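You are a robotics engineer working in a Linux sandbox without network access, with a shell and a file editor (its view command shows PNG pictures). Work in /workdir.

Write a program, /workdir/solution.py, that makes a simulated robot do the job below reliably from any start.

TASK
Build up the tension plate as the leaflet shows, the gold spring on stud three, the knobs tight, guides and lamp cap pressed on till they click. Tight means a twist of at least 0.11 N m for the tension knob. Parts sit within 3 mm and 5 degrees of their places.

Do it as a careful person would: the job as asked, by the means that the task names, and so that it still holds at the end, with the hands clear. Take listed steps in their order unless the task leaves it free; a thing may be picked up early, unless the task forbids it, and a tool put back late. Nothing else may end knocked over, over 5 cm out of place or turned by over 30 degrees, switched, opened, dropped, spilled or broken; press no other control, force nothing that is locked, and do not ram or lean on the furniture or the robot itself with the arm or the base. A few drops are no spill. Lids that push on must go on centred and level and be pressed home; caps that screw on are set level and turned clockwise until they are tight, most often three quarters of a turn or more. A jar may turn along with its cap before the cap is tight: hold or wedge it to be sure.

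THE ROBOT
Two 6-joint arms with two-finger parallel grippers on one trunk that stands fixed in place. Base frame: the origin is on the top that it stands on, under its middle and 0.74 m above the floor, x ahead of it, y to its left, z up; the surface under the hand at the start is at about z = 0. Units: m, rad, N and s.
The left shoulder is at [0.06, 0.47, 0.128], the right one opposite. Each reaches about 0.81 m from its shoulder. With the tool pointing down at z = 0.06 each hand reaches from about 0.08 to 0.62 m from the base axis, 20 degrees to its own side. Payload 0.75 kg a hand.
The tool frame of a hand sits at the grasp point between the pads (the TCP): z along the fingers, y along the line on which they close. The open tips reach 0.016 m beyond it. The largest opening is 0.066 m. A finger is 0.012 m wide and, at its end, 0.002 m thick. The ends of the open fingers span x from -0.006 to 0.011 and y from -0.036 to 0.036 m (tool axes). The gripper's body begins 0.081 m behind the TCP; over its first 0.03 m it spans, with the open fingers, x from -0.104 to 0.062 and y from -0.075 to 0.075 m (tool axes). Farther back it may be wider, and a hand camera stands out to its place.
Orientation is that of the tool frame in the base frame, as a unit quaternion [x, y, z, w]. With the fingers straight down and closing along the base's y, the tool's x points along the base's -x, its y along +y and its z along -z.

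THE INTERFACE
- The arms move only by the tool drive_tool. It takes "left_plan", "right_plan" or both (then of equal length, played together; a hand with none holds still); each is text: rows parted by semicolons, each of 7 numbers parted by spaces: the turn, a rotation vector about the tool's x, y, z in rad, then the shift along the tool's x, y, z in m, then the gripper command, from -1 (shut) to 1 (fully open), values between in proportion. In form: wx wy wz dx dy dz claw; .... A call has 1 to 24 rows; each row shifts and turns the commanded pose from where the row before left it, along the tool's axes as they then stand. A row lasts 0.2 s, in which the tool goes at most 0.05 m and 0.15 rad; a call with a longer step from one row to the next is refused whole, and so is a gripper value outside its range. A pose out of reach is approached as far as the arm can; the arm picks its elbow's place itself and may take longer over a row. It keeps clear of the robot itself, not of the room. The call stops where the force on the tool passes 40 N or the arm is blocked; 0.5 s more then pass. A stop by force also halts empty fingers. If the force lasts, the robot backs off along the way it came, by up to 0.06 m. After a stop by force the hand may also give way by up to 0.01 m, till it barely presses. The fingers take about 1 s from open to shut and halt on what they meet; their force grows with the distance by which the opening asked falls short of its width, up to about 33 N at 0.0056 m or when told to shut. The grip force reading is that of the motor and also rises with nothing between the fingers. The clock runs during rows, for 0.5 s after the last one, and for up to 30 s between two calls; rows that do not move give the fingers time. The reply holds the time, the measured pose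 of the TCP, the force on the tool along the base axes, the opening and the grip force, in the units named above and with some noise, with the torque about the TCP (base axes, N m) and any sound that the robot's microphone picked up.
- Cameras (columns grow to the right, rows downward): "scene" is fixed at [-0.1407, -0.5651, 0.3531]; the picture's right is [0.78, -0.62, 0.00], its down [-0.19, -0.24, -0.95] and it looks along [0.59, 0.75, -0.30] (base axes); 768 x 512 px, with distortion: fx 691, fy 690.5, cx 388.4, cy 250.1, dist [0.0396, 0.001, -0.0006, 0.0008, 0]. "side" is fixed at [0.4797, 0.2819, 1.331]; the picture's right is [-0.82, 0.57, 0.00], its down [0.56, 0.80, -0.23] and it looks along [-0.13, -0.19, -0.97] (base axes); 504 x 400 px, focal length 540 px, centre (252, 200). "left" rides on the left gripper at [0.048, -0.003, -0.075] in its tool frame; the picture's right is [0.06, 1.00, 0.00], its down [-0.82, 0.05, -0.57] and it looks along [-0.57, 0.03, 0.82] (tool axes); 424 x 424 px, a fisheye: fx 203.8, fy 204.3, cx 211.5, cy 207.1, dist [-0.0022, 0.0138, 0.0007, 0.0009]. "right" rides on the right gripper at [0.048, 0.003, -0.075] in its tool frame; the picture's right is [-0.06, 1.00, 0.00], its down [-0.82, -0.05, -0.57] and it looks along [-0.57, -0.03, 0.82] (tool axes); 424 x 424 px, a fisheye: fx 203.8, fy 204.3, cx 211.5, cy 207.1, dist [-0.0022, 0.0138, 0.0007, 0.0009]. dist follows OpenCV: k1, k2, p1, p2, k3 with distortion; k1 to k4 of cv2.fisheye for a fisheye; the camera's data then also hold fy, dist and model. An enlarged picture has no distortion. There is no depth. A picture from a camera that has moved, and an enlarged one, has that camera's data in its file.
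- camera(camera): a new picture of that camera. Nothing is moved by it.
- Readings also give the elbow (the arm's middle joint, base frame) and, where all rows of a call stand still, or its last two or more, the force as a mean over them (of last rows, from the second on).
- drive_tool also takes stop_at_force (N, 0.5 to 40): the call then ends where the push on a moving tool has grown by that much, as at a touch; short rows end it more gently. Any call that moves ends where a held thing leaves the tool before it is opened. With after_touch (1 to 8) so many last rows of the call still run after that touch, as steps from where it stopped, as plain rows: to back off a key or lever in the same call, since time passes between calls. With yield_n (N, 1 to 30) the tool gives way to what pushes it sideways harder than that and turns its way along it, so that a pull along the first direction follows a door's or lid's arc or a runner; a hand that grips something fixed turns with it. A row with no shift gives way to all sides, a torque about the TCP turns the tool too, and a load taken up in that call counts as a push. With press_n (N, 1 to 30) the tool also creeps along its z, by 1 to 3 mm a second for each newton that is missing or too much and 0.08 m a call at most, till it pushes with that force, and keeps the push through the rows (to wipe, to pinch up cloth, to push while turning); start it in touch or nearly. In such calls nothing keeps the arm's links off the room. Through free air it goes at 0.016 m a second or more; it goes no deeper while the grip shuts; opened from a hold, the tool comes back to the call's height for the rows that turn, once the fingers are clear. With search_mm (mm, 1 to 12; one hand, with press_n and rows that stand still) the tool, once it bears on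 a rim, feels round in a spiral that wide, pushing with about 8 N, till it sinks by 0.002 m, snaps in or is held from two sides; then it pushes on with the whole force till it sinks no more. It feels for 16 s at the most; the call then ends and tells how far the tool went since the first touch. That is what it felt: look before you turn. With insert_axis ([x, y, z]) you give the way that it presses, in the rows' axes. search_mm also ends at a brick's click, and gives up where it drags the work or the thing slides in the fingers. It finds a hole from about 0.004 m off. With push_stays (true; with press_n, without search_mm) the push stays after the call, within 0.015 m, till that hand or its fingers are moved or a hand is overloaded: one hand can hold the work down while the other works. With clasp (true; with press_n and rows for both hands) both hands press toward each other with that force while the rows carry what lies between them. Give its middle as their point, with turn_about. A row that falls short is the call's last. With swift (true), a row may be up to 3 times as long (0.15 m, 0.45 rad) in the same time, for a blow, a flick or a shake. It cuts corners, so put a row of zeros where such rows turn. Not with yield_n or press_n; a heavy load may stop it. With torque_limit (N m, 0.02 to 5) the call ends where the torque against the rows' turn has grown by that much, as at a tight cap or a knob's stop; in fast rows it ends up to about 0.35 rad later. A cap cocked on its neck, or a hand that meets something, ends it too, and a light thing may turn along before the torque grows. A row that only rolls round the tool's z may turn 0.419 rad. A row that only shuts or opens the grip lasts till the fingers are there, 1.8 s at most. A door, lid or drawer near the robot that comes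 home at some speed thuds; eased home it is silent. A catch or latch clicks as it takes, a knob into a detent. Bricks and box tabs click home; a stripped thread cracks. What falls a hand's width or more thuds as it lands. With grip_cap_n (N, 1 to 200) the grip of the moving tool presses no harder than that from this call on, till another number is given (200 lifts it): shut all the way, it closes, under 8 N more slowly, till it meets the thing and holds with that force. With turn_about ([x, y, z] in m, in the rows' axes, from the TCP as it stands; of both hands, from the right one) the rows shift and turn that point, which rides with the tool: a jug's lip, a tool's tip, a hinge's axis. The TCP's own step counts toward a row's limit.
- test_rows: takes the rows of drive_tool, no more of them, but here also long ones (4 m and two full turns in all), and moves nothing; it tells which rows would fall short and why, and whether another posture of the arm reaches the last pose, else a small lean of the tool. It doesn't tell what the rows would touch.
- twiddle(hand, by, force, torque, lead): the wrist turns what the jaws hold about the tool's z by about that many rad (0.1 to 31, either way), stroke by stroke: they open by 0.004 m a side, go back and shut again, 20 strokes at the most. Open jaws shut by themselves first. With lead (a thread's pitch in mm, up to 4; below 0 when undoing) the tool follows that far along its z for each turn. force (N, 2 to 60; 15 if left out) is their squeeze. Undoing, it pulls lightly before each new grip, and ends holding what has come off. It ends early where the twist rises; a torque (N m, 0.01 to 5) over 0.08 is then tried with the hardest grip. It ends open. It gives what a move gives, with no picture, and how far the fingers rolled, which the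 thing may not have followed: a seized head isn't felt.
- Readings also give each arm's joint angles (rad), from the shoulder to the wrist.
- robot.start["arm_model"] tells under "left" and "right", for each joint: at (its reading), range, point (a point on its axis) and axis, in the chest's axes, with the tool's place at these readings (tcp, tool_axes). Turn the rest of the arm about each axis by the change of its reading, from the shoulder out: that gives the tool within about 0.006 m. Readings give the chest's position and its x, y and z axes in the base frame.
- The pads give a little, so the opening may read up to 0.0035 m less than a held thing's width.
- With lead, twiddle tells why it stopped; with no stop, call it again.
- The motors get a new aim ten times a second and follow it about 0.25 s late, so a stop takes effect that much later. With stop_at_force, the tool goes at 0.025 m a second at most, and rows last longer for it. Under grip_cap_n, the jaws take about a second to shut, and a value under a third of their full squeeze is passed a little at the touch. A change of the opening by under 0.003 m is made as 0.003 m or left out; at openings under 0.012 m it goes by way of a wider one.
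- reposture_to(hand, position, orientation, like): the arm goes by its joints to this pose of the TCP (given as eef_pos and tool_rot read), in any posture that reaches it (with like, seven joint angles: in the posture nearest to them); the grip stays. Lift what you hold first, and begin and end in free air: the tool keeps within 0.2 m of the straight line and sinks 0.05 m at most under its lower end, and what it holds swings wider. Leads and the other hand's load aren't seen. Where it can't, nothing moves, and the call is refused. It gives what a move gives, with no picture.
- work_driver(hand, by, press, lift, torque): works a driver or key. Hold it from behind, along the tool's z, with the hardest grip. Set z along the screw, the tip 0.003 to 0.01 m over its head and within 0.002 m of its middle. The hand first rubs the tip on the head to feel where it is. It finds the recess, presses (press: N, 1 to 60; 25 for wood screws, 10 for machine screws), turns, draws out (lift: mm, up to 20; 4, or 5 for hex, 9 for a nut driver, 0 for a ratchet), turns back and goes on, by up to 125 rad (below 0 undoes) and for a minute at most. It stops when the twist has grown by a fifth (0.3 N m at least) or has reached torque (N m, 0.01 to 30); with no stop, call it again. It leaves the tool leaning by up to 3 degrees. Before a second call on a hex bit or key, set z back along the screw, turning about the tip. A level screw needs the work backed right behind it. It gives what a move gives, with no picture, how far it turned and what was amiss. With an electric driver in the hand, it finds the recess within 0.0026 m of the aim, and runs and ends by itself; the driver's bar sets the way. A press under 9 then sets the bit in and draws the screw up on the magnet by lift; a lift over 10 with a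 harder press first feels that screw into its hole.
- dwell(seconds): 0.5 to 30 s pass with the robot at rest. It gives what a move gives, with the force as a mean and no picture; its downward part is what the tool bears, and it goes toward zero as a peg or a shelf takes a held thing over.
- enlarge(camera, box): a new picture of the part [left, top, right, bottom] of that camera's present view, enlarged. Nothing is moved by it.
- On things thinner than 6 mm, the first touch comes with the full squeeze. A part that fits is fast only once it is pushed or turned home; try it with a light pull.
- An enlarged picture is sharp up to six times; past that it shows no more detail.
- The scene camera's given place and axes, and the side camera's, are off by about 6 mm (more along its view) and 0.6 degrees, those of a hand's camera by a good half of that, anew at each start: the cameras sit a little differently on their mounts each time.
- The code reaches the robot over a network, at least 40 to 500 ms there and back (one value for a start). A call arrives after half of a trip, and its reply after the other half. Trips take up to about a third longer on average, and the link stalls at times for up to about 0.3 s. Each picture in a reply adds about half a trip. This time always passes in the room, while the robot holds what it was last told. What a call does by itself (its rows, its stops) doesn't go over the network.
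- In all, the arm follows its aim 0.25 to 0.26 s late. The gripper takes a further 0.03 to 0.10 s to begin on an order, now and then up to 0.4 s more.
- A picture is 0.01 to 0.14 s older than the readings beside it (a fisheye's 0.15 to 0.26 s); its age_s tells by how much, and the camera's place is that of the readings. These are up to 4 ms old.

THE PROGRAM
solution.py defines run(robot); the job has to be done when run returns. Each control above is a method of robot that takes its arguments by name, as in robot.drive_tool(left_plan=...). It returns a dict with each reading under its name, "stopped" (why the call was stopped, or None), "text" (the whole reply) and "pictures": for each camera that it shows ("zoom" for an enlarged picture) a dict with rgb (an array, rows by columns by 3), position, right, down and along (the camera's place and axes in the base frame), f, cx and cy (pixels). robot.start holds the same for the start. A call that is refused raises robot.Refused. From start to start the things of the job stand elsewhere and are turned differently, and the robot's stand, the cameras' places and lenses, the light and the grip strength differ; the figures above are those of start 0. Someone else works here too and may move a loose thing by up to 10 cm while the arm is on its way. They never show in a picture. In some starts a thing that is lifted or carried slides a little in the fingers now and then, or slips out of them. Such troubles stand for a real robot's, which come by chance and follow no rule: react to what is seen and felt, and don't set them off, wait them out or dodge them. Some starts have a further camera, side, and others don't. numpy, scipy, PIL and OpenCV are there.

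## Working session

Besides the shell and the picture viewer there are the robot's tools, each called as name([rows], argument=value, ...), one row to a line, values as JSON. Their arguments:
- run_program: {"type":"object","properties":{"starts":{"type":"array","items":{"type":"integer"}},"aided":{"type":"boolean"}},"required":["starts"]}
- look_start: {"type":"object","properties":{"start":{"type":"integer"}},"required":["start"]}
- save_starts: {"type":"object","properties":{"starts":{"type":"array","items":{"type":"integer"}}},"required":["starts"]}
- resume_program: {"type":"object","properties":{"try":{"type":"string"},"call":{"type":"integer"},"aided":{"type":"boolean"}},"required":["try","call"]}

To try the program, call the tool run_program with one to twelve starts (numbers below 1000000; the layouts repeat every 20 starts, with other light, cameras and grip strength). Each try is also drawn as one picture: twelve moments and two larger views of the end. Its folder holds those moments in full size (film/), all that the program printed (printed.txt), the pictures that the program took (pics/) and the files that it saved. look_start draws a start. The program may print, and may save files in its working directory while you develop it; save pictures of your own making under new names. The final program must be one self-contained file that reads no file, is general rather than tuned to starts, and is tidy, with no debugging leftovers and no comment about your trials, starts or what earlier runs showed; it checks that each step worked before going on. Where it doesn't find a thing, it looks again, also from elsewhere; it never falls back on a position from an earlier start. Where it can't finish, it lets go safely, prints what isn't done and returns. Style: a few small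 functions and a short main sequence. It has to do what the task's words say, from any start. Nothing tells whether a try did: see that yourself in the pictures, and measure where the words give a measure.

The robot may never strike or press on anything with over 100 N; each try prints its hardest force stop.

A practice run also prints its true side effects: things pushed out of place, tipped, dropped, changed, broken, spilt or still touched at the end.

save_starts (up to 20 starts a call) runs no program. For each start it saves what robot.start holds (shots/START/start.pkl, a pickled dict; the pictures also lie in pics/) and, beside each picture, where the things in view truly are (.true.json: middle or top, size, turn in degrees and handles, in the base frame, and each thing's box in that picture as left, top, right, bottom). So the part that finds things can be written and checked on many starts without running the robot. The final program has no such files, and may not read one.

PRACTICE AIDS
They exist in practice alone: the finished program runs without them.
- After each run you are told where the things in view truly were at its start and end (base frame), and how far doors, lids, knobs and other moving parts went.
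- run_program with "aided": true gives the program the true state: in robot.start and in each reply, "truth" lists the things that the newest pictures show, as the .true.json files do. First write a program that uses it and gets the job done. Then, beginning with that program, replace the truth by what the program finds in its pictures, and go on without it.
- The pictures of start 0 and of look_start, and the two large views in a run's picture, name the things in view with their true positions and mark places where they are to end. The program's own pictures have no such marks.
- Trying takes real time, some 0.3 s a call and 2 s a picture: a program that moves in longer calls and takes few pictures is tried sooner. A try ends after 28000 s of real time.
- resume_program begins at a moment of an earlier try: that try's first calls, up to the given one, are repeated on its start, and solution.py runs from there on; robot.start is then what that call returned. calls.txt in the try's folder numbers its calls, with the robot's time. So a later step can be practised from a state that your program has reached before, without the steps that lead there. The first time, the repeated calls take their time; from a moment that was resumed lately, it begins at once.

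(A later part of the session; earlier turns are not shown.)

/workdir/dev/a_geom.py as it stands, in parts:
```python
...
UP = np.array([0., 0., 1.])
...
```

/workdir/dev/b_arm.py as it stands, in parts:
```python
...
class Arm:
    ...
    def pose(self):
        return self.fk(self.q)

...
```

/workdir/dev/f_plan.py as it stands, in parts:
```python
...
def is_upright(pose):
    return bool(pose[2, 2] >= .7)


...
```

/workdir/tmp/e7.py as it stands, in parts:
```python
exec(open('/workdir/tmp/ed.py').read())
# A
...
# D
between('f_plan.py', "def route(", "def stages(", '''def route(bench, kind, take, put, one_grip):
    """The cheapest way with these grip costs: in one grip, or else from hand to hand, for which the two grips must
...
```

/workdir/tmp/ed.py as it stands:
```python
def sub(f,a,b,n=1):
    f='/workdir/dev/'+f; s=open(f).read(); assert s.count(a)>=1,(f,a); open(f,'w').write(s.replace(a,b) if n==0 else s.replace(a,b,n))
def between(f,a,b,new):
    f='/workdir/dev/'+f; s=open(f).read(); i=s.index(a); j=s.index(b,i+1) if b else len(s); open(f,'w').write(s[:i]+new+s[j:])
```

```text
truly, at the start (base frame, m): tension plate middle [0.305, 0.107, 0.039], turned -21.0 degrees; felt washer middle [0.27, 0.414, 0.027], turned 0.0 degrees; tension disc middle [0.34, 0.414, 0.029], turned 0.0 degrees; spring seat middle [0.41, 0.415, 0.029], turned 0.0 degrees; spring middle [0.345, -0.18, 0.03], turned 0.0 degrees; felt washer middle [0.271, 0.352, 0.027], turned 0.0 degrees; tension disc middle [0.341, 0.352, 0.029], turned 0.0 degrees; spring seat middle [0.411, 0.353, 0.029], turned 0.0 degrees; spring middle [0.344, -0.056, 0.03], turned 0.0 degrees; felt washer middle [0.271, 0.29, 0.027], turned 0.0 degrees; tension disc middle [0.341, 0.29, 0.029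], turned 0.0 degrees; spring seat middle [0.411, 0.291, 0.029], turned 0.0 degrees; spring middle [0.345, -0.118, 0.03], turned 0.0 degrees; tension knob middle [0.414, -0.055, 0.031], turned 0.0 degrees; thread guide middle [0.493, -0.191, 0.012], turned 151.0 degrees; tension knob middle [0.415, -0.117, 0.031], turned 0.0 degrees
truly, at the end (base frame, m): tension plate middle [0.305, 0.107, 0.039], turned -21.0 degrees; tension disc middle [0.362, 0.105, 0.038], turned 176.0 degrees; spring seat middle [0.362, 0.105, 0.046], turned 176.0 degrees; spring middle [0.345, -0.178, 0.03], turned 1.0 degrees; felt washer middle [0.301, 0.128, 0.032], turned 107.0 degrees; tension disc middle [0.3, 0.128, 0.038], turned 117.0 degrees; spring seat middle [0.301, 0.128, 0.046], turned 118.0 degrees; spring middle [0.237, 0.151, 0.053], turned -38.0 degrees; felt washer middle [0.239, 0.151, 0.032], turned -155.0 degrees; tension disc middle [0.238, 0.152, 0.038], turned -169.0 degrees; spring seat middle [0.238, 0.151, 0.046], turned -160.0 degrees; spring middle [0.344, -0.116, 0.03], turned 1.0 degrees; tension knob middle [0.413, -0.053, 0.031], turned 1.0 degrees; thread guide middle [0.493, -0.191, 0.012], turned 151.0 degrees; tension knob middle [0.414, -0.115, 0.031], turned 1.0 degrees; thread guide middle [0.425, -0.228, 0.012], turned 158.0 degrees
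done: felt washer on stud 1
done: felt washer on stud 2
done: felt washer on stud 3
done: tension disc on stud 1
done: tension disc on stud 2
done: tension disc on stud 3
done: spring seat on stud 1
done: spring seat on stud 2
done: spring seat on stud 3
done: silver spring on stud 1
Traceback (most recent call last):
  File "solution.py", line 1755, in run
    while steps and persist(robot, steps[0].name, 8, lambda again: carry_out(bench, steps[0], again)):
                    ~~~~~~~^^^^^^^^^^^^^^^^^^^^^^^^^^^^^^^^^^^^^^^^^^^^^^^^^^^^^^^^^^^^^^^^^^^^^^^^^^
  File "solution.py", line 1743, in persist
    action(attempt > 0)
    ~~~~~~^^^^^^^^^^^^^
  File "solution.py", line 1755, in <lambda>
    while steps and persist(robot, steps[0].name, 8, lambda again: carry_out(bench, steps[0], again)):
                                                                   ~~~~~~~~~^^^^^^^^^^^^^^^^^^^^^^^^
  File "solution.py", line 1704, in carry_out
    insert(bench, arm or fetch(bench, step), step)
                         ~~~~~^^^^^^^^^^^^^
  File "solution.py", line 1470, in fetch
    way, stage = min([(way, None)] + relay(bench, kind, pose, take, put, spots), key=lambda option: option[0].cost)
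                                     ~~~~~^^^^^^^^^^^^^^^^^^^^^^^^^^^^^^^^^^^^^
  File "solution.py", line 1161, in relay
    for stage in stages(kind, spots, axes + [UP] * (kind.wide and not is_upright(pose))):
                                            ~~~~~^~~~~~~~~~~~~~~~~~~~~~~~~~~~~~~~~~~~~~
TypeError: can't multiply sequence by non-int of type 'numpy.bool'

start 211: the program crashed; ended at 889 s after 531 calls; force stops 0; side effects: none; picture: runs/032_start211/film.png
truly, at the start (base frame, m): tension plate middle [0.345, 0.2, 0.039], turned -90.0 degrees; felt washer middle [0.285, 0.497, 0.027], turned 0.0 degrees; tension disc middle [0.355, 0.497, 0.029], turned 0.0 degrees; spring seat middle [0.425, 0.497, 0.029], turned 0.0 degrees; spring middle [0.355, -0.097, 0.03], turned 0.0 degrees; felt washer middle [0.285, 0.435, 0.027], turned 0.0 degrees; tension disc middle [0.355, 0.435, 0.029], turned 0.0 degrees; spring seat middle [0.425, 0.435, 0.029], turned 0.0 degrees; spring middle [0.355, 0.027, 0.03], turned 0.0 degrees; felt washer middle [0.285, 0.373, 0.027], turned 0.0 degrees; tension disc middle [0.355, 0.373, 0.029], turned 0.0 degrees; spring seat middle [0.425, 0.373, 0.029], turned 0.0 degrees; spring middle [0.355, -0.035, 0.03], turned 0.0 degrees; tension knob middle [0.425, 0.027, 0.031], turned 0.0 degrees; thread guide middle [0.498, 0.179, 0.012], turned 169.0 degrees; tension knob middle [0.425, -0.035, 0.031], turned 0.0 degrees
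truly, at the end (base frame, m): tension plate middle [0.345, 0.2, 0.039], turned -90.0 degrees; felt washer middle [0.363, 0.145, 0.032], turned -143.0 degrees; tension disc middle [0.363, 0.145, 0.038], turned -174.0 degrees; spring seat middle [0.363, 0.146, 0.046], turned -156.0 degrees; spring middle [0.355, -0.096, 0.03], turned 0.0 degrees; felt washer middle [0.363, 0.212, 0.032], turned 31.0 degrees; tension disc middle [0.363, 0.212, 0.038], turned 0.0 degrees; spring seat middle [0.363, 0.212, 0.046], turned 29.0 degrees; spring middle [0.364, 0.277, 0.053], turned -116.0 degrees; felt washer middle [0.363, 0.277, 0.032], turned -120.0 degrees; tension disc middle [0.363, 0.278, 0.038], turned 91.0 degrees; spring seat middle [0.364, 0.278, 0.046], turned -132.0 degrees; spring middle [0.355, -0.034, 0.03], turned 0.0 degrees; tension knob middle [0.425, 0.028, 0.031], turned 0.0 degrees; thread guide middle [0.499, 0.179, 0.012], turned 169.0 degrees; tension knob middle [0.425, -0.034, 0.031], turned 0.0 degrees
done: felt washer on stud 1
done: felt washer on stud 2
done: felt washer on stud 3
done: tension disc on stud 1
done: tension disc on stud 2
done: tension disc on stud 3
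done: spring seat on stud 1
done: spring seat on stud 2
done: spring seat on stud 3
done: silver spring on stud 1
Traceback (most recent call last):
  File "solution.py", line 1755, in run
    while steps and persist(robot, steps[0].name, 8, lambda again: carry_out(bench, steps[0], again)):
                    ~~~~~~~^^^^^^^^^^^^^^^^^^^^^^^^^^^^^^^^^^^^^^^^^^^^^^^^^^^^^^^^^^^^^^^^^^^^^^^^^^
  File "solution.py", line 1743, in persist
    action(attempt > 0)
    ~~~~~~^^^^^^^^^^^^^
  File "solution.py", line 1755, in <lambda>
    while steps and persist(robot, steps[0].name, 8, lambda again: carry_out(bench, steps[0], again)):
                                                                   ~~~~~~~~~^^^^^^^^^^^^^^^^^^^^^^^^
  File "solution.py", line 1704, in carry_out
    insert(bench, arm or fetch(bench, step), step)
                         ~~~~~^^^^^^^^^^^^^
  File "solution.py", line 1470, in fetch
    way, stage = min([(way, None)] + relay(bench, kind, pose, take, put, spots), key=lambda option: option[0].cost)
                                     ~~~~~^^^^^^^^^^^^^^^^^^^^^^^^^^^^^^^^^^^^^
  File "solution.py", line 1161, in relay
    for stage in stages(kind, spots, axes + [UP] * (kind.wide and not is_upright(pose))):
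                                            ~~~~~^~~~~~~~~~~~~~~~~~~~~~~~~~~~~~~~~~~~~~
TypeError: can't multiply sequence by non-int of type 'numpy.bool'

start 215: the program crashed; ended at 961 s after 539 calls; force stops 0; side effects: none; picture: runs/032_start215/film.png
truly, at the start (base frame, m): tension plate middle [0.341, 0.105, 0.039], turned -90.0 degrees; felt washer middle [0.282, 0.402, 0.027], turned 0.0 degrees; tension disc middle [0.352, 0.402, 0.029], turned 0.0 degrees; spring seat middle [0.422, 0.401, 0.029], turned 0.0 degrees; spring middle [0.349, -0.192, 0.03], turned 0.0 degrees; felt washer middle [0.282, 0.34, 0.027], turned 0.0 degrees; tension disc middle [0.352, 0.34, 0.029], turned 0.0 degrees; spring seat middle [0.422, 0.339, 0.029], turned 0.0 degrees; spring middle [0.35, -0.068, 0.03], turned 0.0 degrees; felt washer middle [0.281, 0.278, 0.027], turned 0.0 degrees; tension disc middle [0.351, 0.278, 0.029], turned 0.0 degrees; spring seat middle [0.421, 0.277, 0.029], turned 0.0 degrees; spring middle [0.349, -0.13, 0.03], turned 0.0 degrees; tension knob middle [0.42, -0.069, 0.031], turned 0.0 degrees; thread guide middle [0.287, -0.251, 0.008], turned -10.0 degrees; tension knob middle [0.419, -0.131, 0.031], turned 0.0 degrees
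truly, at the end (base frame, m): tension plate middle [0.341, 0.104, 0.039], turned -90.0 degrees; felt washer middle [0.358, 0.051, 0.032], turned -155.0 degrees; tension disc middle [0.358, 0.051, 0.038], turned -133.0 degrees; spring seat middle [0.358, 0.05, 0.046], turned -125.0 degrees; spring middle [0.349, -0.19, 0.03], turned 0.0 degrees; felt washer middle [0.359, 0.116, 0.032], turned 60.0 degrees; tension disc middle [0.358, 0.117, 0.038], turned 44.0 degrees; spring seat middle [0.359, 0.117, 0.046], turned 53.0 degrees; spring middle [0.358, 0.182, 0.053], turned -135.0 degrees; felt washer middle [0.359, 0.182, 0.032], turned 1.0 degrees; tension disc middle [0.359, 0.182, 0.038], turned -121.0 degrees; spring seat middle [0.359, 0.182, 0.046], turned 136.0 degrees; spring middle [0.349, -0.128, 0.03], turned 0.0 degrees; tension knob middle [0.419, -0.066, 0.031], turned 0.0 degrees; thread guide middle [0.287, -0.251, 0.008], turned -12.0 degrees; tension knob middle [0.419, -0.128, 0.031], turned 0.0 degrees
done: felt washer on stud 1
done: felt washer on stud 2
done: felt washer on stud 3
done: tension disc on stud 1
done: tension disc on stud 2
done: tension disc on stud 3
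done: spring seat on stud 1
done: spring seat on stud 2
done: spring seat on stud 3
done: silver spring on stud 1
Traceback (most recent call last):
  File "solution.py", line 1755, in run
    while steps and persist(robot, steps[0].name, 8, lambda again: carry_out(bench, steps[0], again)):
                    ~~~~~~~^^^^^^^^^^^^^^^^^^^^^^^^^^^^^^^^^^^^^^^^^^^^^^^^^^^^^^^^^^^^^^^^^^^^^^^^^^
  File "solution.py", line 1743, in persist
    action(attempt > 0)
    ~~~~~~^^^^^^^^^^^^^
  File "solution.py", line 1755, in <lambda>
    while steps and persist(robot, steps[0].name, 8, lambda again: carry_out(bench, steps[0], again)):
                                                                   ~~~~~~~~~^^^^^^^^^^^^^^^^^^^^^^^^
  File "solution.py", line 1704, in carry_out
    insert(bench, arm or fetch(bench, step), step)
                         ~~~~~^^^^^^^^^^^^^
  File "solution.py", line 1470, in fetch
    way, stage = min([(way, None)] + relay(bench, kind, pose, take, put, spots), key=lambda option: option[0].cost)
                                     ~~~~~^^^^^^^^^^^^^^^^^^^^^^^^^^^^^^^^^^^^^
  File "solution.py", line 1161, in relay
    for stage in stages(kind, spots, axes + [UP] * (kind.wide and not is_upright(pose))):
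                                            ~~~~~^~~~~~~~~~~~~~~~~~~~~~~~~~~~~~~~~~~~~~
TypeError: can't multiply sequence by non-int of type 'numpy.bool'

start 216: the program crashed; ended at 917 s after 533 calls; force stops 0; side effects: none; picture: runs/032_start216/film.png
truly, at the start (base frame, m): tension plate middle [0.18, 0.161, 0.037], turned 4.0 degrees; felt washer middle [0.264, 0.486, 0.027], turned 2.0 degrees; tension disc middle [0.334, 0.488, 0.029], turned 2.0 degrees; spring seat middle [0.404, 0.49, 0.029], turned 2.0 degrees; spring middle [0.35, -0.106, 0.03], turned 2.0 degrees; felt washer middle [0.266, 0.424, 0.027], turned 2.0 degrees; tension disc middle [0.336, 0.426, 0.029], turned 2.0 degrees; spring seat middle [0.406, 0.428, 0.029], turned 2.0 degrees; spring middle [0.347, 0.018, 0.03], turned 2.0 degrees; felt washer middle [0.267, 0.362, 0.027], turned 2.0 degrees; tension disc middle [0.337, 0.364, 0.029], turned 2.0 degrees; spring seat middle [0.407, 0.366, 0.029], turned 2.0 degrees; spring middle [0.349, -0.044, 0.03], turned 2.0 degrees; tension knob middle [0.417, 0.02, 0.031], turned 2.0 degrees; thread guide middle [0.497, 0.089, 0.013], turned 59.0 degrees; tension knob middle [0.419, -0.042, 0.031], turned 2.0 degrees
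truly, at the end (base frame, m): tension plate middle [0.18, 0.161, 0.037], turned 4.0 degrees; felt washer middle [0.233, 0.183, 0.031], turned -48.0 degrees; tension disc middle [0.233, 0.183, 0.037], turned -66.0 degrees; spring seat middle [0.232, 0.183, 0.045], turned -59.0 degrees; spring middle [0.35, -0.104, 0.03], turned 2.0 degrees; felt washer middle [0.167, 0.178, 0.03], turned 138.0 degrees; tension disc middle [0.167, 0.178, 0.036], turned 96.0 degrees; spring seat middle [0.166, 0.178, 0.044], turned 83.0 degrees; spring middle [0.101, 0.174, 0.049], turned -102.0 degrees; felt washer middle [0.102, 0.173, 0.028], turned -144.0 degrees; tension disc middle [0.101, 0.173, 0.034], turned -173.0 degrees; spring seat middle [0.101, 0.174, 0.042], turned -41.0 degrees; spring middle [0.347, -0.042, 0.03], turned 2.0 degrees; tension knob middle [0.415, 0.022, 0.031], turned 2.0 degrees; thread guide middle [0.496, 0.09, 0.013], turned 120.0 degrees; tension knob middle [0.417, -0.04, 0.031], turned 2.0 degrees
done: felt washer on stud 1
done: felt washer on stud 2
done: felt washer on stud 3
done: tension disc on stud 1
done: tension disc on stud 2
done: tension disc on stud 3
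done: spring seat on stud 1
done: spring seat on stud 2
done: spring seat on stud 3
done: silver spring on stud 1
Traceback (most recent call last):
  File "solution.py", line 1755, in run
    while steps and persist(robot, steps[0].name, 8, lambda again: carry_out(bench, steps[0], again)):
                    ~~~~~~~^^^^^^^^^^^^^^^^^^^^^^^^^^^^^^^^^^^^^^^^^^^^^^^^^^^^^^^^^^^^^^^^^^^^^^^^^^
  File "solution.py", line 1743, in persist
    action(attempt > 0)
    ~~~~~~^^^^^^^^^^^^^
  File "solution.py", line 1755, in <lambda>
    while steps and persist(robot, steps[0].name, 8, lambda again: carry_out(bench, steps[0], again)):
                                                                   ~~~~~~~~~^^^^^^^^^^^^^^^^^^^^^^^^
  File "solution.py", line 1704, in carry_out
    insert(bench, arm or fetch(bench, step), step)
                         ~~~~~^^^^^^^^^^^^^
  File "solution.py", line 1470, in fetch
    way, stage = min([(way, None)] + relay(bench, kind, pose, take, put, spots), key=lambda option: option[0].cost)
                                     ~~~~~^^^^^^^^^^^^^^^^^^^^^^^^^^^^^^^^^^^^^
  File "solution.py", line 1161, in relay
    for stage in stages(kind, spots, axes + [UP] * (kind.wide and not is_upright(pose))):
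                                            ~~~~~^~~~~~~~~~~~~~~~~~~~~~~~~~~~~~~~~~~~~~
TypeError: can't multiply sequence by non-int of type 'numpy.bool'

start 219: the program crashed; ended at 2016 s after 1034 calls; force stops 0; side effects: none; picture: runs/032_start219/film.png
truly, at the start (base frame, m): tension plate middle [0.367, 0.161, 0.039], turned -174.0 degrees; felt washer middle [0.289, 0.509, 0.027], turned 0.0 degrees; tension disc middle [0.359, 0.508, 0.029], turned 0.0 degrees; spring seat middle [0.429, 0.508, 0.029], turned 0.0 degrees; spring middle [0.358, -0.086, 0.03], turned 0.0 degrees; felt washer middle [0.289, 0.447, 0.027], turned 0.0 degrees; tension disc middle [0.359, 0.446, 0.029], turned 0.0 degrees; spring seat middle [0.429, 0.446, 0.029], turned 0.0 degrees; spring middle [0.358, 0.038, 0.03], turned 0.0 degrees; felt washer middle [0.289, 0.385, 0.027], turned 0.0 degrees; tension disc middle [0.359, 0.384, 0.029], turned 0.0 degrees; spring seat middle [0.429, 0.384, 0.029], turned 0.0 degrees; spring middle [0.358, -0.024, 0.03], turned 0.0 degrees; tension knob middle [0.428, 0.038, 0.031], turned 0.0 degrees; thread guide middle [0.515, 0.219, 0.013], turned 44.0 degrees; tension knob middle [0.428, -0.024, 0.031], turned 0.0 degrees
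truly, at the end (base frame, m): tension plate middle [0.365, 0.165, 0.039], turned -174.0 degrees; felt washer middle [0.313, 0.142, 0.032], turned 127.0 degrees; tension disc middle [0.313, 0.142, 0.038], turned 124.0 degrees; spring seat middle [0.313, 0.142, 0.046], turned 2.0 degrees; spring middle [0.379, 0.147, 0.053], turned -25.0 degrees; felt washer middle [0.378, 0.149, 0.032], turned -101.0 degrees; tension disc middle [0.379, 0.148, 0.038], turned -123.0 degrees; spring seat middle [0.379, 0.149, 0.046], turned -120.0 degrees; spring middle [0.444, 0.155, 0.053], turned 169.0 degrees; felt washer middle [0.444, 0.156, 0.032], turned 33.0 degrees; tension disc middle [0.444, 0.156, 0.038], turned -116.0 degrees; spring seat middle [0.444, 0.155, 0.046], turned 23.0 degrees; spring middle [0.314, 0.142, 0.053], turned -13.0 degrees; tension knob middle [0.444, 0.155, 0.071], turned -51.0 degrees; thread guide middle [0.514, 0.22, 0.013], turned 133.0 degrees; tension knob middle [0.379, 0.148, 0.071], turned 90.0 degrees
done: felt washer on stud 1
done: felt washer on stud 2
done: felt washer on stud 3
done: tension disc on stud 1
done: tension disc on stud 2
done: tension disc on stud 3
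done: spring seat on stud 1
done: spring seat on stud 2
done: spring seat on stud 3
done: silver spring on stud 1
done: silver spring on stud 2
done: gold spring on stud 3
done: tension knob on stud 1
done: tension knob on stud 2
done: tension knob on stud 3
Traceback (most recent call last):
  File "solution.py", line 1755, in run
    while steps and persist(robot, steps[0].name, 8, lambda again: carry_out(bench, steps[0], again)):
                    ~~~~~~~^^^^^^^^^^^^^^^^^^^^^^^^^^^^^^^^^^^^^^^^^^^^^^^^^^^^^^^^^^^^^^^^^^^^^^^^^^
  File "solution.py", line 1743, in persist
    action(attempt > 0)
    ~~~~~~^^^^^^^^^^^^^
  File "solution.py", line 1755, in <lambda>
    while steps and persist(robot, steps[0].name, 8, lambda again: carry_out(bench, steps[0], again)):
                                                                   ~~~~~~~~~^^^^^^^^^^^^^^^^^^^^^^^^
  File "solution.py", line 1704, in carry_out
    insert(bench, arm or fetch(bench, step), step)
                         ~~~~~^^^^^^^^^^^^^
  File "solution.py", line 1470, in fetch
    way, stage = min([(way, None)] + relay(bench, kind, pose, take, put, spots), key=lambda option: option[0].cost)
                                     ~~~~~^^^^^^^^^^^^^^^^^^^^^^^^^^^^^^^^^^^^^
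  File "solution.py", line 1161, in relay
    for stage in stages(kind, spots, axes + [UP] * (kind.wide and not is_upright(pose))):
                                            ~~~~~^~~~~~~~~~~~~~~~~~~~~~~~~~~~~~~~~~~~~~
TypeError: can't multiply sequence by non-int of type 'numpy.bool'

start 205: the program crashed; ended at 1218 s after 719 calls; force stops 0; side effects: none; picture: runs/032_start205/film.png
truly, at the start (base frame, m): tension plate middle [0.39, 0.201, 0.039], turned 78.0 degrees; felt washer middle [0.277, 0.49, 0.027], turned 1.0 degrees; tension disc middle [0.347, 0.491, 0.029], turned 1.0 degrees; spring seat middle [0.417, 0.492, 0.029], turned 1.0 degrees; spring middle [0.355, -0.103, 0.03], turned 1.0 degrees; felt washer middle [0.278, 0.428, 0.027], turned 1.0 degrees; tension disc middle [0.348, 0.429, 0.029], turned 1.0 degrees; spring seat middle [0.418, 0.43, 0.029], turned 1.0 degrees; spring middle [0.353, 0.021, 0.03], turned 1.0 degrees; felt washer middle [0.278, 0.366, 0.027], turned 1.0 degrees; tension disc middle [0.348, 0.367, 0.029], turned 1.0 degrees; spring seat middle [0.418, 0.368, 0.029], turned 1.0 degrees; spring middle [0.354, -0.041, 0.03], turned 1.0 degrees; tension knob middle [0.423, 0.022, 0.031], turned 1.0 degrees; thread guide middle [0.167, 0.172, 0.006], turned -40.0 degrees; tension knob middle [0.424, -0.04, 0.031], turned 1.0 degrees
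truly, at the end (base frame, m): tension plate middle [0.39, 0.201, 0.039], turned 78.0 degrees; felt washer middle [0.383, 0.257, 0.032], turned 20.0 degrees; tension disc middle [0.383, 0.258, 0.038], turned 16.0 degrees; spring seat middle [0.383, 0.258, 0.046], turned 16.0 degrees; spring middle [0.355, -0.102, 0.03], turned 1.0 degrees; felt washer middle [0.37, 0.193, 0.032], turned 149.0 degrees; tension disc middle [0.37, 0.194, 0.038], turned -102.0 degrees; spring seat middle [0.369, 0.193, 0.046], turned 154.0 degrees; spring middle [0.356, 0.129, 0.053], turned 47.0 degrees; felt washer middle [0.356, 0.129, 0.032], turned -12.0 degrees; tension disc middle [0.356, 0.129, 0.038], turned -71.0 degrees; spring seat middle [0.356, 0.129, 0.046], turned -71.0 degrees; spring middle [0.354, -0.04, 0.03], turned 1.0 degrees; tension knob middle [0.422, 0.024, 0.031], turned 1.0 degrees; thread guide middle [0.167, 0.172, 0.006], turned -40.0 degrees; tension knob middle [0.424, -0.038, 0.031], turned 1.0 degrees
done: felt washer on stud 1
done: felt washer on stud 2
done: felt washer on stud 3
done: tension disc on stud 1
tension disc on stud 2: a part slipped out of the left hand
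tension disc on stud 2: the tension disc is no longer where it was
tension disc on stud 2: a part slipped out of the left hand
done: tension disc on stud 2
done: tension disc on stud 3
done: spring seat on stud 1
done: spring seat on stud 2
done: spring seat on stud 3
done: silver spring on stud 1
Traceback (most recent call last):
  File "solution.py", line 1755, in run
    while steps and persist(robot, steps[0].name, 8, lambda again: carry_out(bench, steps[0], again)):
                    ~~~~~~~^^^^^^^^^^^^^^^^^^^^^^^^^^^^^^^^^^^^^^^^^^^^^^^^^^^^^^^^^^^^^^^^^^^^^^^^^^
  File "solution.py", line 1743, in persist
    action(attempt > 0)
    ~~~~~~^^^^^^^^^^^^^
  File "solution.py", line 1755, in <lambda>
    while steps and persist(robot, steps[0].name, 8, lambda again: carry_out(bench, steps[0], again)):
                                                                   ~~~~~~~~~^^^^^^^^^^^^^^^^^^^^^^^^
  File "solution.py", line 1704, in carry_out
    insert(bench, arm or fetch(bench, step), step)
                         ~~~~~^^^^^^^^^^^^^
  File "solution.py", line 1470, in fetch
    way, stage = min([(way, None)] + relay(bench, kind, pose, take, put, spots), key=lambda option: option[0].cost)
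                                     ~~~~~^^^^^^^^^^^^^^^^^^^^^^^^^^^^^^^^^^^^^
  File "solution.py", line 1161, in relay
    for stage in stages(kind, spots, axes + [UP] * (kind.wide and not is_upright(pose))):
                                            ~~~~~^~~~~~~~~~~~~~~~~~~~~~~~~~~~~~~~~~~~~~
TypeError: can't multiply sequence by non-int of type 'numpy.bool'

start 210: the program ran to its end; ended at 2816 s after 1396 calls; force stops 0; side effects: none; picture: runs/032_start210/film.png
truly, at the start (base frame, m): tension plate middle [0.296, 0.009, 0.039], turned 168.0 degrees; felt washer middle [0.257, 0.293, 0.027], turned 1.0 degrees; tension disc middle [0.327, 0.294, 0.029], turned 1.0 degrees; spring seat middle [0.397, 0.295, 0.029], turned 1.0 degrees; spring middle [0.339, -0.3, 0.03], turned 1.0 degrees; felt washer middle [0.259, 0.231, 0.027], turned 1.0 degrees; tension disc middle [0.329, 0.232, 0.029], turned 1.0 degrees; spring seat middle [0.399, 0.233, 0.029], turned 1.0 degrees; spring middle [0.337, -0.176, 0.03], turned 1.0 degrees; felt washer middle [0.26, 0.169, 0.027], turned 1.0 degrees; tension disc middle [0.33, 0.17, 0.029], turned 1.0 degrees; spring seat middle [0.4, 0.171, 0.029], turned 1.0 degrees; spring middle [0.338, -0.238, 0.03], turned 1.0 degrees; tension knob middle [0.407, -0.175, 0.031], turned 1.0 degrees; thread guide middle [0.354, -0.124, 0.013], turned -17.0 degrees; tension knob middle [0.408, -0.237, 0.031], turned 1.0 degrees
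truly, at the end (base frame, m): tension plate middle [0.293, 0.004, 0.039], turned 164.0 degrees; felt washer middle [0.236, 0.002, 0.032], turned 134.0 degrees; tension disc middle [0.236, 0.002, 0.038], turned 148.0 degrees; spring seat middle [0.237, 0.003, 0.046], turned 134.0 degrees; spring middle [0.299, -0.016, 0.053], turned 89.0 degrees; felt washer middle [0.299, -0.016, 0.032], turned -102.0 degrees; tension disc middle [0.299, -0.016, 0.038], turned -147.0 degrees; spring seat middle [0.299, -0.016, 0.046], turned 3.0 degrees; spring middle [0.363, -0.034, 0.053], turned 30.0 degrees; felt washer middle [0.362, -0.035, 0.032], turned -59.0 degrees; tension disc middle [0.363, -0.035, 0.038], turned -123.0 degrees; spring seat middle [0.363, -0.035, 0.046], turned -91.0 degrees; spring middle [0.237, 0.002, 0.053], turned 134.0 degrees; tension knob middle [0.363, -0.035, 0.071], turned 2.0 degrees; thread guide middle [0.378, 0.017, 0.034], turned -92.0 degrees; tension knob middle [0.299, -0.016, 0.071], turned 54.0 degrees
done: felt washer on stud 1
done: felt washer on stud 2
done: felt washer on stud 3
done: tension disc on stud 1
done: tension disc on stud 2
done: tension disc on stud 3
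done: spring seat on stud 1
done: spring seat on stud 2
done: spring seat on stud 3
done: silver spring on stud 1
done: silver spring on stud 2
done: gold spring on stud 3
done: tension knob on stud 1
done: tension knob on stud 2
done: tension knob on stud 3
done: thread guide in hole 1
done: thread guide in hole 2
done: thread guide in hole 3
done: lamp cap

start 212: the program crashed; ended at 964 s after 529 calls; force stops 0; side effects: none; picture: runs/032_start212/film.png
truly, at the start (base frame, m): tension plate middle [0.321, 0.142, 0.039], turned 9.0 degrees; felt washer middle [0.26, 0.392, 0.027], turned 3.0 degrees; tension disc middle [0.33, 0.396, 0.029], turned 3.0 degrees; spring seat middle [0.4, 0.399, 0.029], turned 3.0 degrees; spring middle [0.359, -0.197, 0.03], turned 3.0 degrees; felt washer middle [0.263, 0.33, 0.027], turned 3.0 degrees; tension disc middle [0.333, 0.334, 0.029], turned 3.0 degrees; spring seat middle [0.403, 0.337, 0.029], turned 3.0 degrees; spring middle [0.353, -0.074, 0.03], turned 3.0 degrees; felt washer middle [0.266, 0.268, 0.027], turned 3.0 degrees; tension disc middle [0.336, 0.272, 0.029], turned 3.0 degrees; spring seat middle [0.406, 0.275, 0.029], turned 3.0 degrees; spring middle [0.356, -0.136, 0.03], turned 3.0 degrees; tension knob middle [0.423, -0.07, 0.031], turned 3.0 degrees; thread guide middle [0.504, 0.087, 0.013], turned 38.0 degrees; tension knob middle [0.426, -0.132, 0.031], turned 3.0 degrees
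truly, at the end (base frame, m): tension plate middle [0.321, 0.142, 0.039], turned 9.0 degrees; felt washer middle [0.371, 0.168, 0.032], turned -119.0 degrees; tension disc middle [0.372, 0.168, 0.038], turned -151.0 degrees; spring seat middle [0.371, 0.168, 0.046], turned -33.0 degrees; spring middle [0.358, -0.195, 0.03], turned 3.0 degrees; felt washer middle [0.307, 0.157, 0.032], turned 162.0 degrees; tension disc middle [0.306, 0.158, 0.038], turned 101.0 degrees; spring seat middle [0.306, 0.158, 0.046], turned 161.0 degrees; spring middle [0.242, 0.148, 0.053], turned 159.0 degrees; felt washer middle [0.241, 0.147, 0.032], turned -122.0 degrees; tension disc middle [0.242, 0.146, 0.038], turned -164.0 degrees; spring seat middle [0.242, 0.147, 0.046], turned -127.0 degrees; spring middle [0.355, -0.133, 0.03], turned 3.0 degrees; tension knob middle [0.421, -0.067, 0.031], turned 3.0 degrees; thread guide middle [0.504, 0.088, 0.013], turned 126.0 degrees; tension knob middle [0.425, -0.129, 0.031], turned 3.0 degrees
done: felt washer on stud 1
done: felt washer on stud 2
done: felt washer on stud 3
done: tension disc on stud 1
done: tension disc on stud 2
done: tension disc on stud 3
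done: spring seat on stud 1
done: spring seat on stud 2
done: spring seat on stud 3
done: silver spring on stud 1
Traceback (most recent call last):
  File "solution.py", line 1755, in run
    while steps and persist(robot, steps[0].name, 8, lambda again: carry_out(bench, steps[0], again)):
                    ~~~~~~~^^^^^^^^^^^^^^^^^^^^^^^^^^^^^^^^^^^^^^^^^^^^^^^^^^^^^^^^^^^^^^^^^^^^^^^^^^
  File "solution.py", line 1743, in persist
    action(attempt > 0)
    ~~~~~~^^^^^^^^^^^^^
  File "solution.py", line 1755, in <lambda>
    while steps and persist(robot, steps[0].name, 8, lambda again: carry_out(bench, steps[0], again)):
                                                                   ~~~~~~~~~^^^^^^^^^^^^^^^^^^^^^^^^
  File "solution.py", line 1704, in carry_out
    insert(bench, arm or fetch(bench, step), step)
                         ~~~~~^^^^^^^^^^^^^
  File "solution.py", line 1470, in fetch
    way, stage = min([(way, None)] + relay(bench, kind, pose, take, put, spots), key=lambda option: option[0].cost)
                                     ~~~~~^^^^^^^^^^^^^^^^^^^^^^^^^^^^^^^^^^^^^
  File "solution.py", line 1161, in relay
    for stage in stages(kind, spots, axes + [UP] * (kind.wide and not is_upright(pose))):
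                                            ~~~~~^~~~~~~~~~~~~~~~~~~~~~~~~~~~~~~~~~~~~~
TypeError: can't multiply sequence by non-int of type 'numpy.bool'

start 218: the program crashed; ended at 4123 s after 2020 calls; force stops 0; side effects: none; picture: runs/032_start218/film.png
truly, at the start (base frame, m): tension plate middle [0.329, 0.216, 0.039], turned -90.0 degrees; felt washer middle [0.269, 0.513, 0.027], turned 0.0 degrees; tension disc middle [0.339, 0.513, 0.029], turned 0.0 degrees; spring seat middle [0.409, 0.513, 0.029], turned 0.0 degrees; spring middle [0.339, -0.081, 0.03], turned 0.0 degrees; felt washer middle [0.269, 0.451, 0.027], turned 0.0 degrees; tension disc middle [0.339, 0.451, 0.029], turned 0.0 degrees; spring seat middle [0.409, 0.451, 0.029], turned 0.0 degrees; spring middle [0.339, 0.043, 0.03], turned 0.0 degrees; felt washer middle [0.269, 0.389, 0.027], turned 0.0 degrees; tension disc middle [0.339, 0.389, 0.029], turned 0.0 degrees; spring seat middle [0.409, 0.389, 0.029], turned 0.0 degrees; spring middle [0.339, -0.019, 0.03], turned 0.0 degrees; tension knob middle [0.409, 0.043, 0.031], turned 0.0 degrees; thread guide middle [0.421, 0.111, 0.013], turned 96.0 degrees; tension knob middle [0.409, -0.019, 0.031], turned 0.0 degrees
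truly, at the end (base frame, m): tension plate middle [0.328, 0.217, 0.039], turned -90.0 degrees; felt washer middle [0.346, 0.164, 0.032], turned -165.0 degrees; tension disc middle [0.347, 0.163, 0.038], turned -165.0 degrees; spring seat middle [0.347, 0.164, 0.046], turned -154.0 degrees; spring middle [0.345, 0.231, 0.053], turned 61.0 degrees; felt washer middle [0.346, 0.23, 0.032], turned 0.0 degrees; tension disc middle [0.345, 0.23, 0.038], turned -1.0 degrees; spring seat middle [0.346, 0.23, 0.046], turned 13.0 degrees; spring middle [0.346, 0.295, 0.053], turned 137.0 degrees; felt washer middle [0.346, 0.295, 0.032], turned -119.0 degrees; tension disc middle [0.345, 0.295, 0.038], turned -41.0 degrees; spring seat middle [0.345, 0.296, 0.046], turned 121.0 degrees; spring middle [0.346, 0.162, 0.053], turned -90.0 degrees; tension knob middle [0.345, 0.296, 0.071], turned 48.0 degrees; thread guide middle [0.422, 0.111, 0.013], turned 4.0 degrees; tension knob middle [0.346, 0.23, 0.071], turned 25.0 degrees
done: felt washer on stud 1
done: felt washer on stud 2
done: felt washer on stud 3
done: tension disc on stud 1
done: tension disc on stud 2
done: tension disc on stud 3
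done: spring seat on stud 1
done: spring seat on stud 2
done: spring seat on stud 3
done: silver spring on stud 1
done: silver spring on stud 2
done: gold spring on stud 3
done: tension knob on stud 1
tension knob on stud 2: the tension knob does not sit home
tension knob on stud 2: the tension knob does not sit home
tension knob on stud 2: the tension knob would not go on
done: tension knob on stud 2
tension knob on stud 3: the tension knob does not sit home
tension knob on stud 3: no tension knob was found
tension knob on stud 3: no tension knob was found
tension knob on stud 3: no tension knob was found
done: tension knob on stud 3
Traceback (most recent call last):
  File "solution.py", line 1755, in run
    while steps and persist(robot, steps[0].name, 8, lambda again: carry_out(bench, steps[0], again)):
                    ~~~~~~~^^^^^^^^^^^^^^^^^^^^^^^^^^^^^^^^^^^^^^^^^^^^^^^^^^^^^^^^^^^^^^^^^^^^^^^^^^
  File "solution.py", line 1743, in persist
    action(attempt > 0)
    ~~~~~~^^^^^^^^^^^^^
  File "solution.py", line 1755, in <lambda>
    while steps and persist(robot, steps[0].name, 8, lambda again: carry_out(bench, steps[0], again)):
                                                                   ~~~~~~~~~^^^^^^^^^^^^^^^^^^^^^^^^
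  File "solution.py", line 1704, in carry_out
    insert(bench, arm or fetch(bench, step), step)
                         ~~~~~^^^^^^^^^^^^^
  File "solution.py", line 1470, in fetch
    way, stage = min([(way, None)] + relay(bench, kind, pose, take, put, spots), key=lambda option: option[0].cost)
                                     ~~~~~^^^^^^^^^^^^^^^^^^^^^^^^^^^^^^^^^^^^^
  File "solution.py", line 1161, in relay
    for stage in stages(kind, spots, axes + [UP] * (kind.wide and not is_upright(pose))):
                                            ~~~~~^~~~~~~~~~~~~~~~~~~~~~~~~~~~~~~~~~~~~~
TypeError: can't multiply sequence by non-int of type 'numpy.bool'
```

```bash
cd /workdir && cat > tmp/e8.py <<'EOF'
exec(open('/workdir/tmp/ed.py').read())
sub('f_plan.py', "axes + [UP] * (kind.wide and not is_upright(pose)))", "axes + [UP] if kind.wide and not is_upright(pose) else axes)")
sub('f_plan.py', "return bool(pose[2, 2] >= .7)", "return pose[2, 2] >= .7")
EOF
python3 tmp/e8.py; awk '/next tension knob on stud 3/{f=1} f' runs/032_start203/dbg.txt | cut -c1-220 | head -70
```

```text
[853 1602] DONE; next tension knob on stud 3 real 2661 cpu 61
[861 1619]     fits [0.51 0.17 0.51 0.17 0.34]
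[861 1619] measured tension knob spot [ 416.82 -294.8    28.  ] middle [ 413.75 -298.11   28.5 ] axis [0. 0. 1.] 0.51
[861 1619]     tone [-0.04 -0.12  0.41]
[861 1619]  route 0.2 right 0 right 0 least 0.2
[865 1637]   grasp right lean 0 stretch 0.406 moved [-0.04  0.16 -0.02] 0.59
[870 1643]    at [-0.45 -0.35 -1.3 ] False
[873 1648]    load tension knob [ 4.21  0.09 19.8 ] change [ 0.15  0.09 -0.01  0.24 -0.08 -0.  ] 0.71 0.0221
[873 1648]   insert right cost 0.5 stretch 0.525 lean 1
[877 1662]    plate [ 1.44  1.3  -0.81  0.54  0.19  2.35] [0.95 0.97 0.42 0.  ] 0.97
[878 1662]    load tension knob [ 4.16  0.09 19.81] change [ 0.05  0.01 -0.01 -0.   -0.22 -0.  ] 0.58 0.0221
[883 1669]    felt [ 2.06  3.09 -0.04] []
[890 1678]    gate [-0.51 -0.91  0.91] tilt [-1.35  0.43]
[892 1680]    down [-0.31  0.39 -0.98] of 3.2 [0.7, 2.1, 3.2] []
[893 1683]    down [ 0.1   0.47 -1.29] of 3.2 [0.6, -0.2, 6.9] []
[894 1692]    down [ 0.82  0.02 -4.18] of 3.2 [0.3, -0.1, 0.2] ['the right tool went since the first touch: [0.0006, -0.0004, -0.0026]', 'stopped in row 8 (right hand): it sank and bears again, or is held from two sides;
[903 1714]    plate [-0.11 -0.58  1.23  1.03  3.67 -3.27] [1.   0.97 1.   0.68] 0.74
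[906 1716]    plate [-0.38 -1.04 -0.07 -0.37  1.43  0.23] [0.76 0.92 1.   0.27] 1.0
[906 1716]   inspect tension knob left [-2.62 -1.26 -6.72 -0.29  1.   -0.  ] 0.17
[906 1716] TROUBLE tension knob on stud 3 the tension knob is not in its place
[911 1731]    whole plate [ 0.78  0.64 -0.32  5.47 -1.28 -0.88] [1.   0.86 0.58 0.97]
[915 1741]    plate [-0.56  0.37  0.61  0.52  4.31  0.79] [1.   1.   0.61 0.51] 0.85
[918 1743]    plate [ 0.03 -1.12 -0.37 -1.65  0.15  0.58] [0.93 0.92 1.   0.62] 1.0
[918 1743]   inspect tension knob left [-2.01  0.13 -8.02  0.49 -0.01 -0.  ] 0.11
[952 1800] parts 4 guide:194,-259 guide:203,-158 cap:381,25 guide:414,-11
[986 1861] parts 5 guide:195,-259 guide:202,-159 cap:381,25 guide:414,-11 knob:71,6
[994 1877]     fits [0.14 0.23 0.1  0.25 0.15]
[994 1877] measured tension knob spot [70.53  6.42 28.  ] middle [76.59  3.09 29.53] axis [-0.03 -1.    0.  ] 0.25
[1002 1896]     fits [0.07 0.18 0.05 0.16 0.09]
[1002 1896] measured tension knob spot [ 201.53 -159.01   13.  ] middle [ 196.92 -155.01    8.62] axis [-0.04 -1.    0.  ] 0.18
[1009 1910]     fits [0.05 0.19 0.05 0.11 0.11]
[1009 1910] measured tension knob spot [413.71 -10.84  13.  ] middle [415.62 -16.48  14.36] axis [0.79 0.61 0.  ] 0.19
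[1016 1925]     fits [0.09 0.2  0.06 0.24 0.12]
[1016 1925] measured tension knob spot [ 194.92 -259.13   13.  ] middle [ 191.2  -262.82    5.31] axis [-0.03  1.    0.  ] 0.24
[1051 1988] parts 4 guide:195,-259 guide:202,-158 cap:381,25 guide:414,-11
[1057 1997]     fits [0.06 0.17 0.06 0.17 0.11]
[1057 1997] measured tension knob spot [ 202.31 -158.49   13.  ] middle [ 196.77 -154.95    9.49] axis [-0.04 -1.    0.  ] 0.17
[1064 2012]     fits [0.07 0.19 0.05 0.2  0.1 ]
[1064 2012] measured tension knob spot [413.88 -11.14  13.  ] middle [415.53 -16.35  13.94] axis [0.79 0.61 0.  ] 0.2
[1071 2027]     fits [0.07 0.2  0.07 0.24 0.09]
[1071 2027] measured tension knob spot [ 194.67 -259.42   13.  ] middle [ 191.35 -262.71    5.92] axis [-0.04  1.   -0.  ] 0.24
[1071 2027] TROUBLE tension knob on stud 3 no tension knob was found
[1076 2047]    whole plate [ 0.43  0.74 -0.31 -0.16 -5.13 -1.8 ] [1.   0.84 0.65 1.  ]
[1080 2056]    plate [-0.49  0.31  0.36  0.6   4.09  1.46] [1.   1.   0.62 0.38] 0.86
[1083 2059]    plate [ 0.06 -0.7   0.12 -1.64  0.82 -0.32] [0.93 0.95 1.   0.62] 1.0
[1083 2059]   inspect tension knob left [-2.25 -1.55 -4.23  0.   -0.35 -0.  ] 0.17
[1117 2116] parts 4 guide:202,-158 guide:195,-259 cap:381,25 guide:413,-11
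[1151 2176] parts 5 guide:195,-259 guide:202,-158 cap:380,25 guide:413,-11 knob:71,7
[1159 2193]     fits [0.15 0.18 0.15 0.48 0.3 ]
[1159 2193] measured tension knob spot [71.44  6.82 28.  ] middle [71.02 -2.45  9.97] axis [ 0.58  0.81 -0.  ] 0.48
[1159 2193]     tone [-0.1  -0.07 -0.3 ]
[1159 2193]  route inf left -180 right -180 least inf
[1159 2193] TROUBLE tension knob on stud 3 the tension knob is out of reach
[1164 2212]    whole plate [ 0.37  0.27 -0.41 -0.16 -4.06 -1.25] [1.   0.86 0.68 1.  ]
[1168 2222]    plate [-0.69  0.3   0.63  0.6   4.45  1.76] [1.   1.   0.61 0.41] 0.85
[1171 2224]    plate [ 0.19 -0.89 -0.05 -1.58  0.62  0.12] [0.92 1.   0.99 0.59] 1.0
[1171 2224]   inspect tension knob left [-2.32 -1.77 -4.26  0.33 -0.02 -0.  ] 0.17
[1205 2279] parts 4 guide:195,-259 guide:202,-158 cap:380,25 guide:414,-11
[1239 2336] parts 4 guide:194,-259 guide:202,-158 cap:381,24 guide:413,-11
[1245 2346]     fits [0.05 0.16 0.05 0.17 0.07]
[1245 2346] measured tension knob spot [ 202.49 -158.41   13.  ] middle [ 205.66 -156.88   13.71] axis [-1.    0.02 -0.  ] 0.17
[1252 2361]     fits [0.07 0.19 0.07 0.11 0.08]
[1252 2361] measured tension knob spot [413.33 -11.41  13.  ] middle [415.53 -16.5   14.44] axis [0.79 0.61 0.  ] 0.19
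[1259 2376]     fits [0.08 0.2  0.07 0.23 0.09]
[1259 2376] measured tension knob spot [ 194.3 -259.    13. ] middle [ 191.41 -262.86    5.6 ] axis [-0.03  1.   -0.  ] 0.23
[1294 2442] parts 4 guide:195,-259 guide:203,-157 cap:380,25 guide:414,-10
[1300 2451]     fits [0.06 0.19 0.05 0.19 0.03]
[1300 2451] measured tension knob spot [ 202.57 -157.23   13.  ] middle [ 196.53 -155.24   10.03] axis [-0.04 -1.    0.  ] 0.19
[1307 2466]     fits [0.07 0.1  0.06 0.2  0.04]
[1307 2466] measured tension knob spot [413.77 -10.45  13.  ] middle [407.35  -9.22   9.07] axis [-0.79 -0.62 -0.  ] 0.2
```

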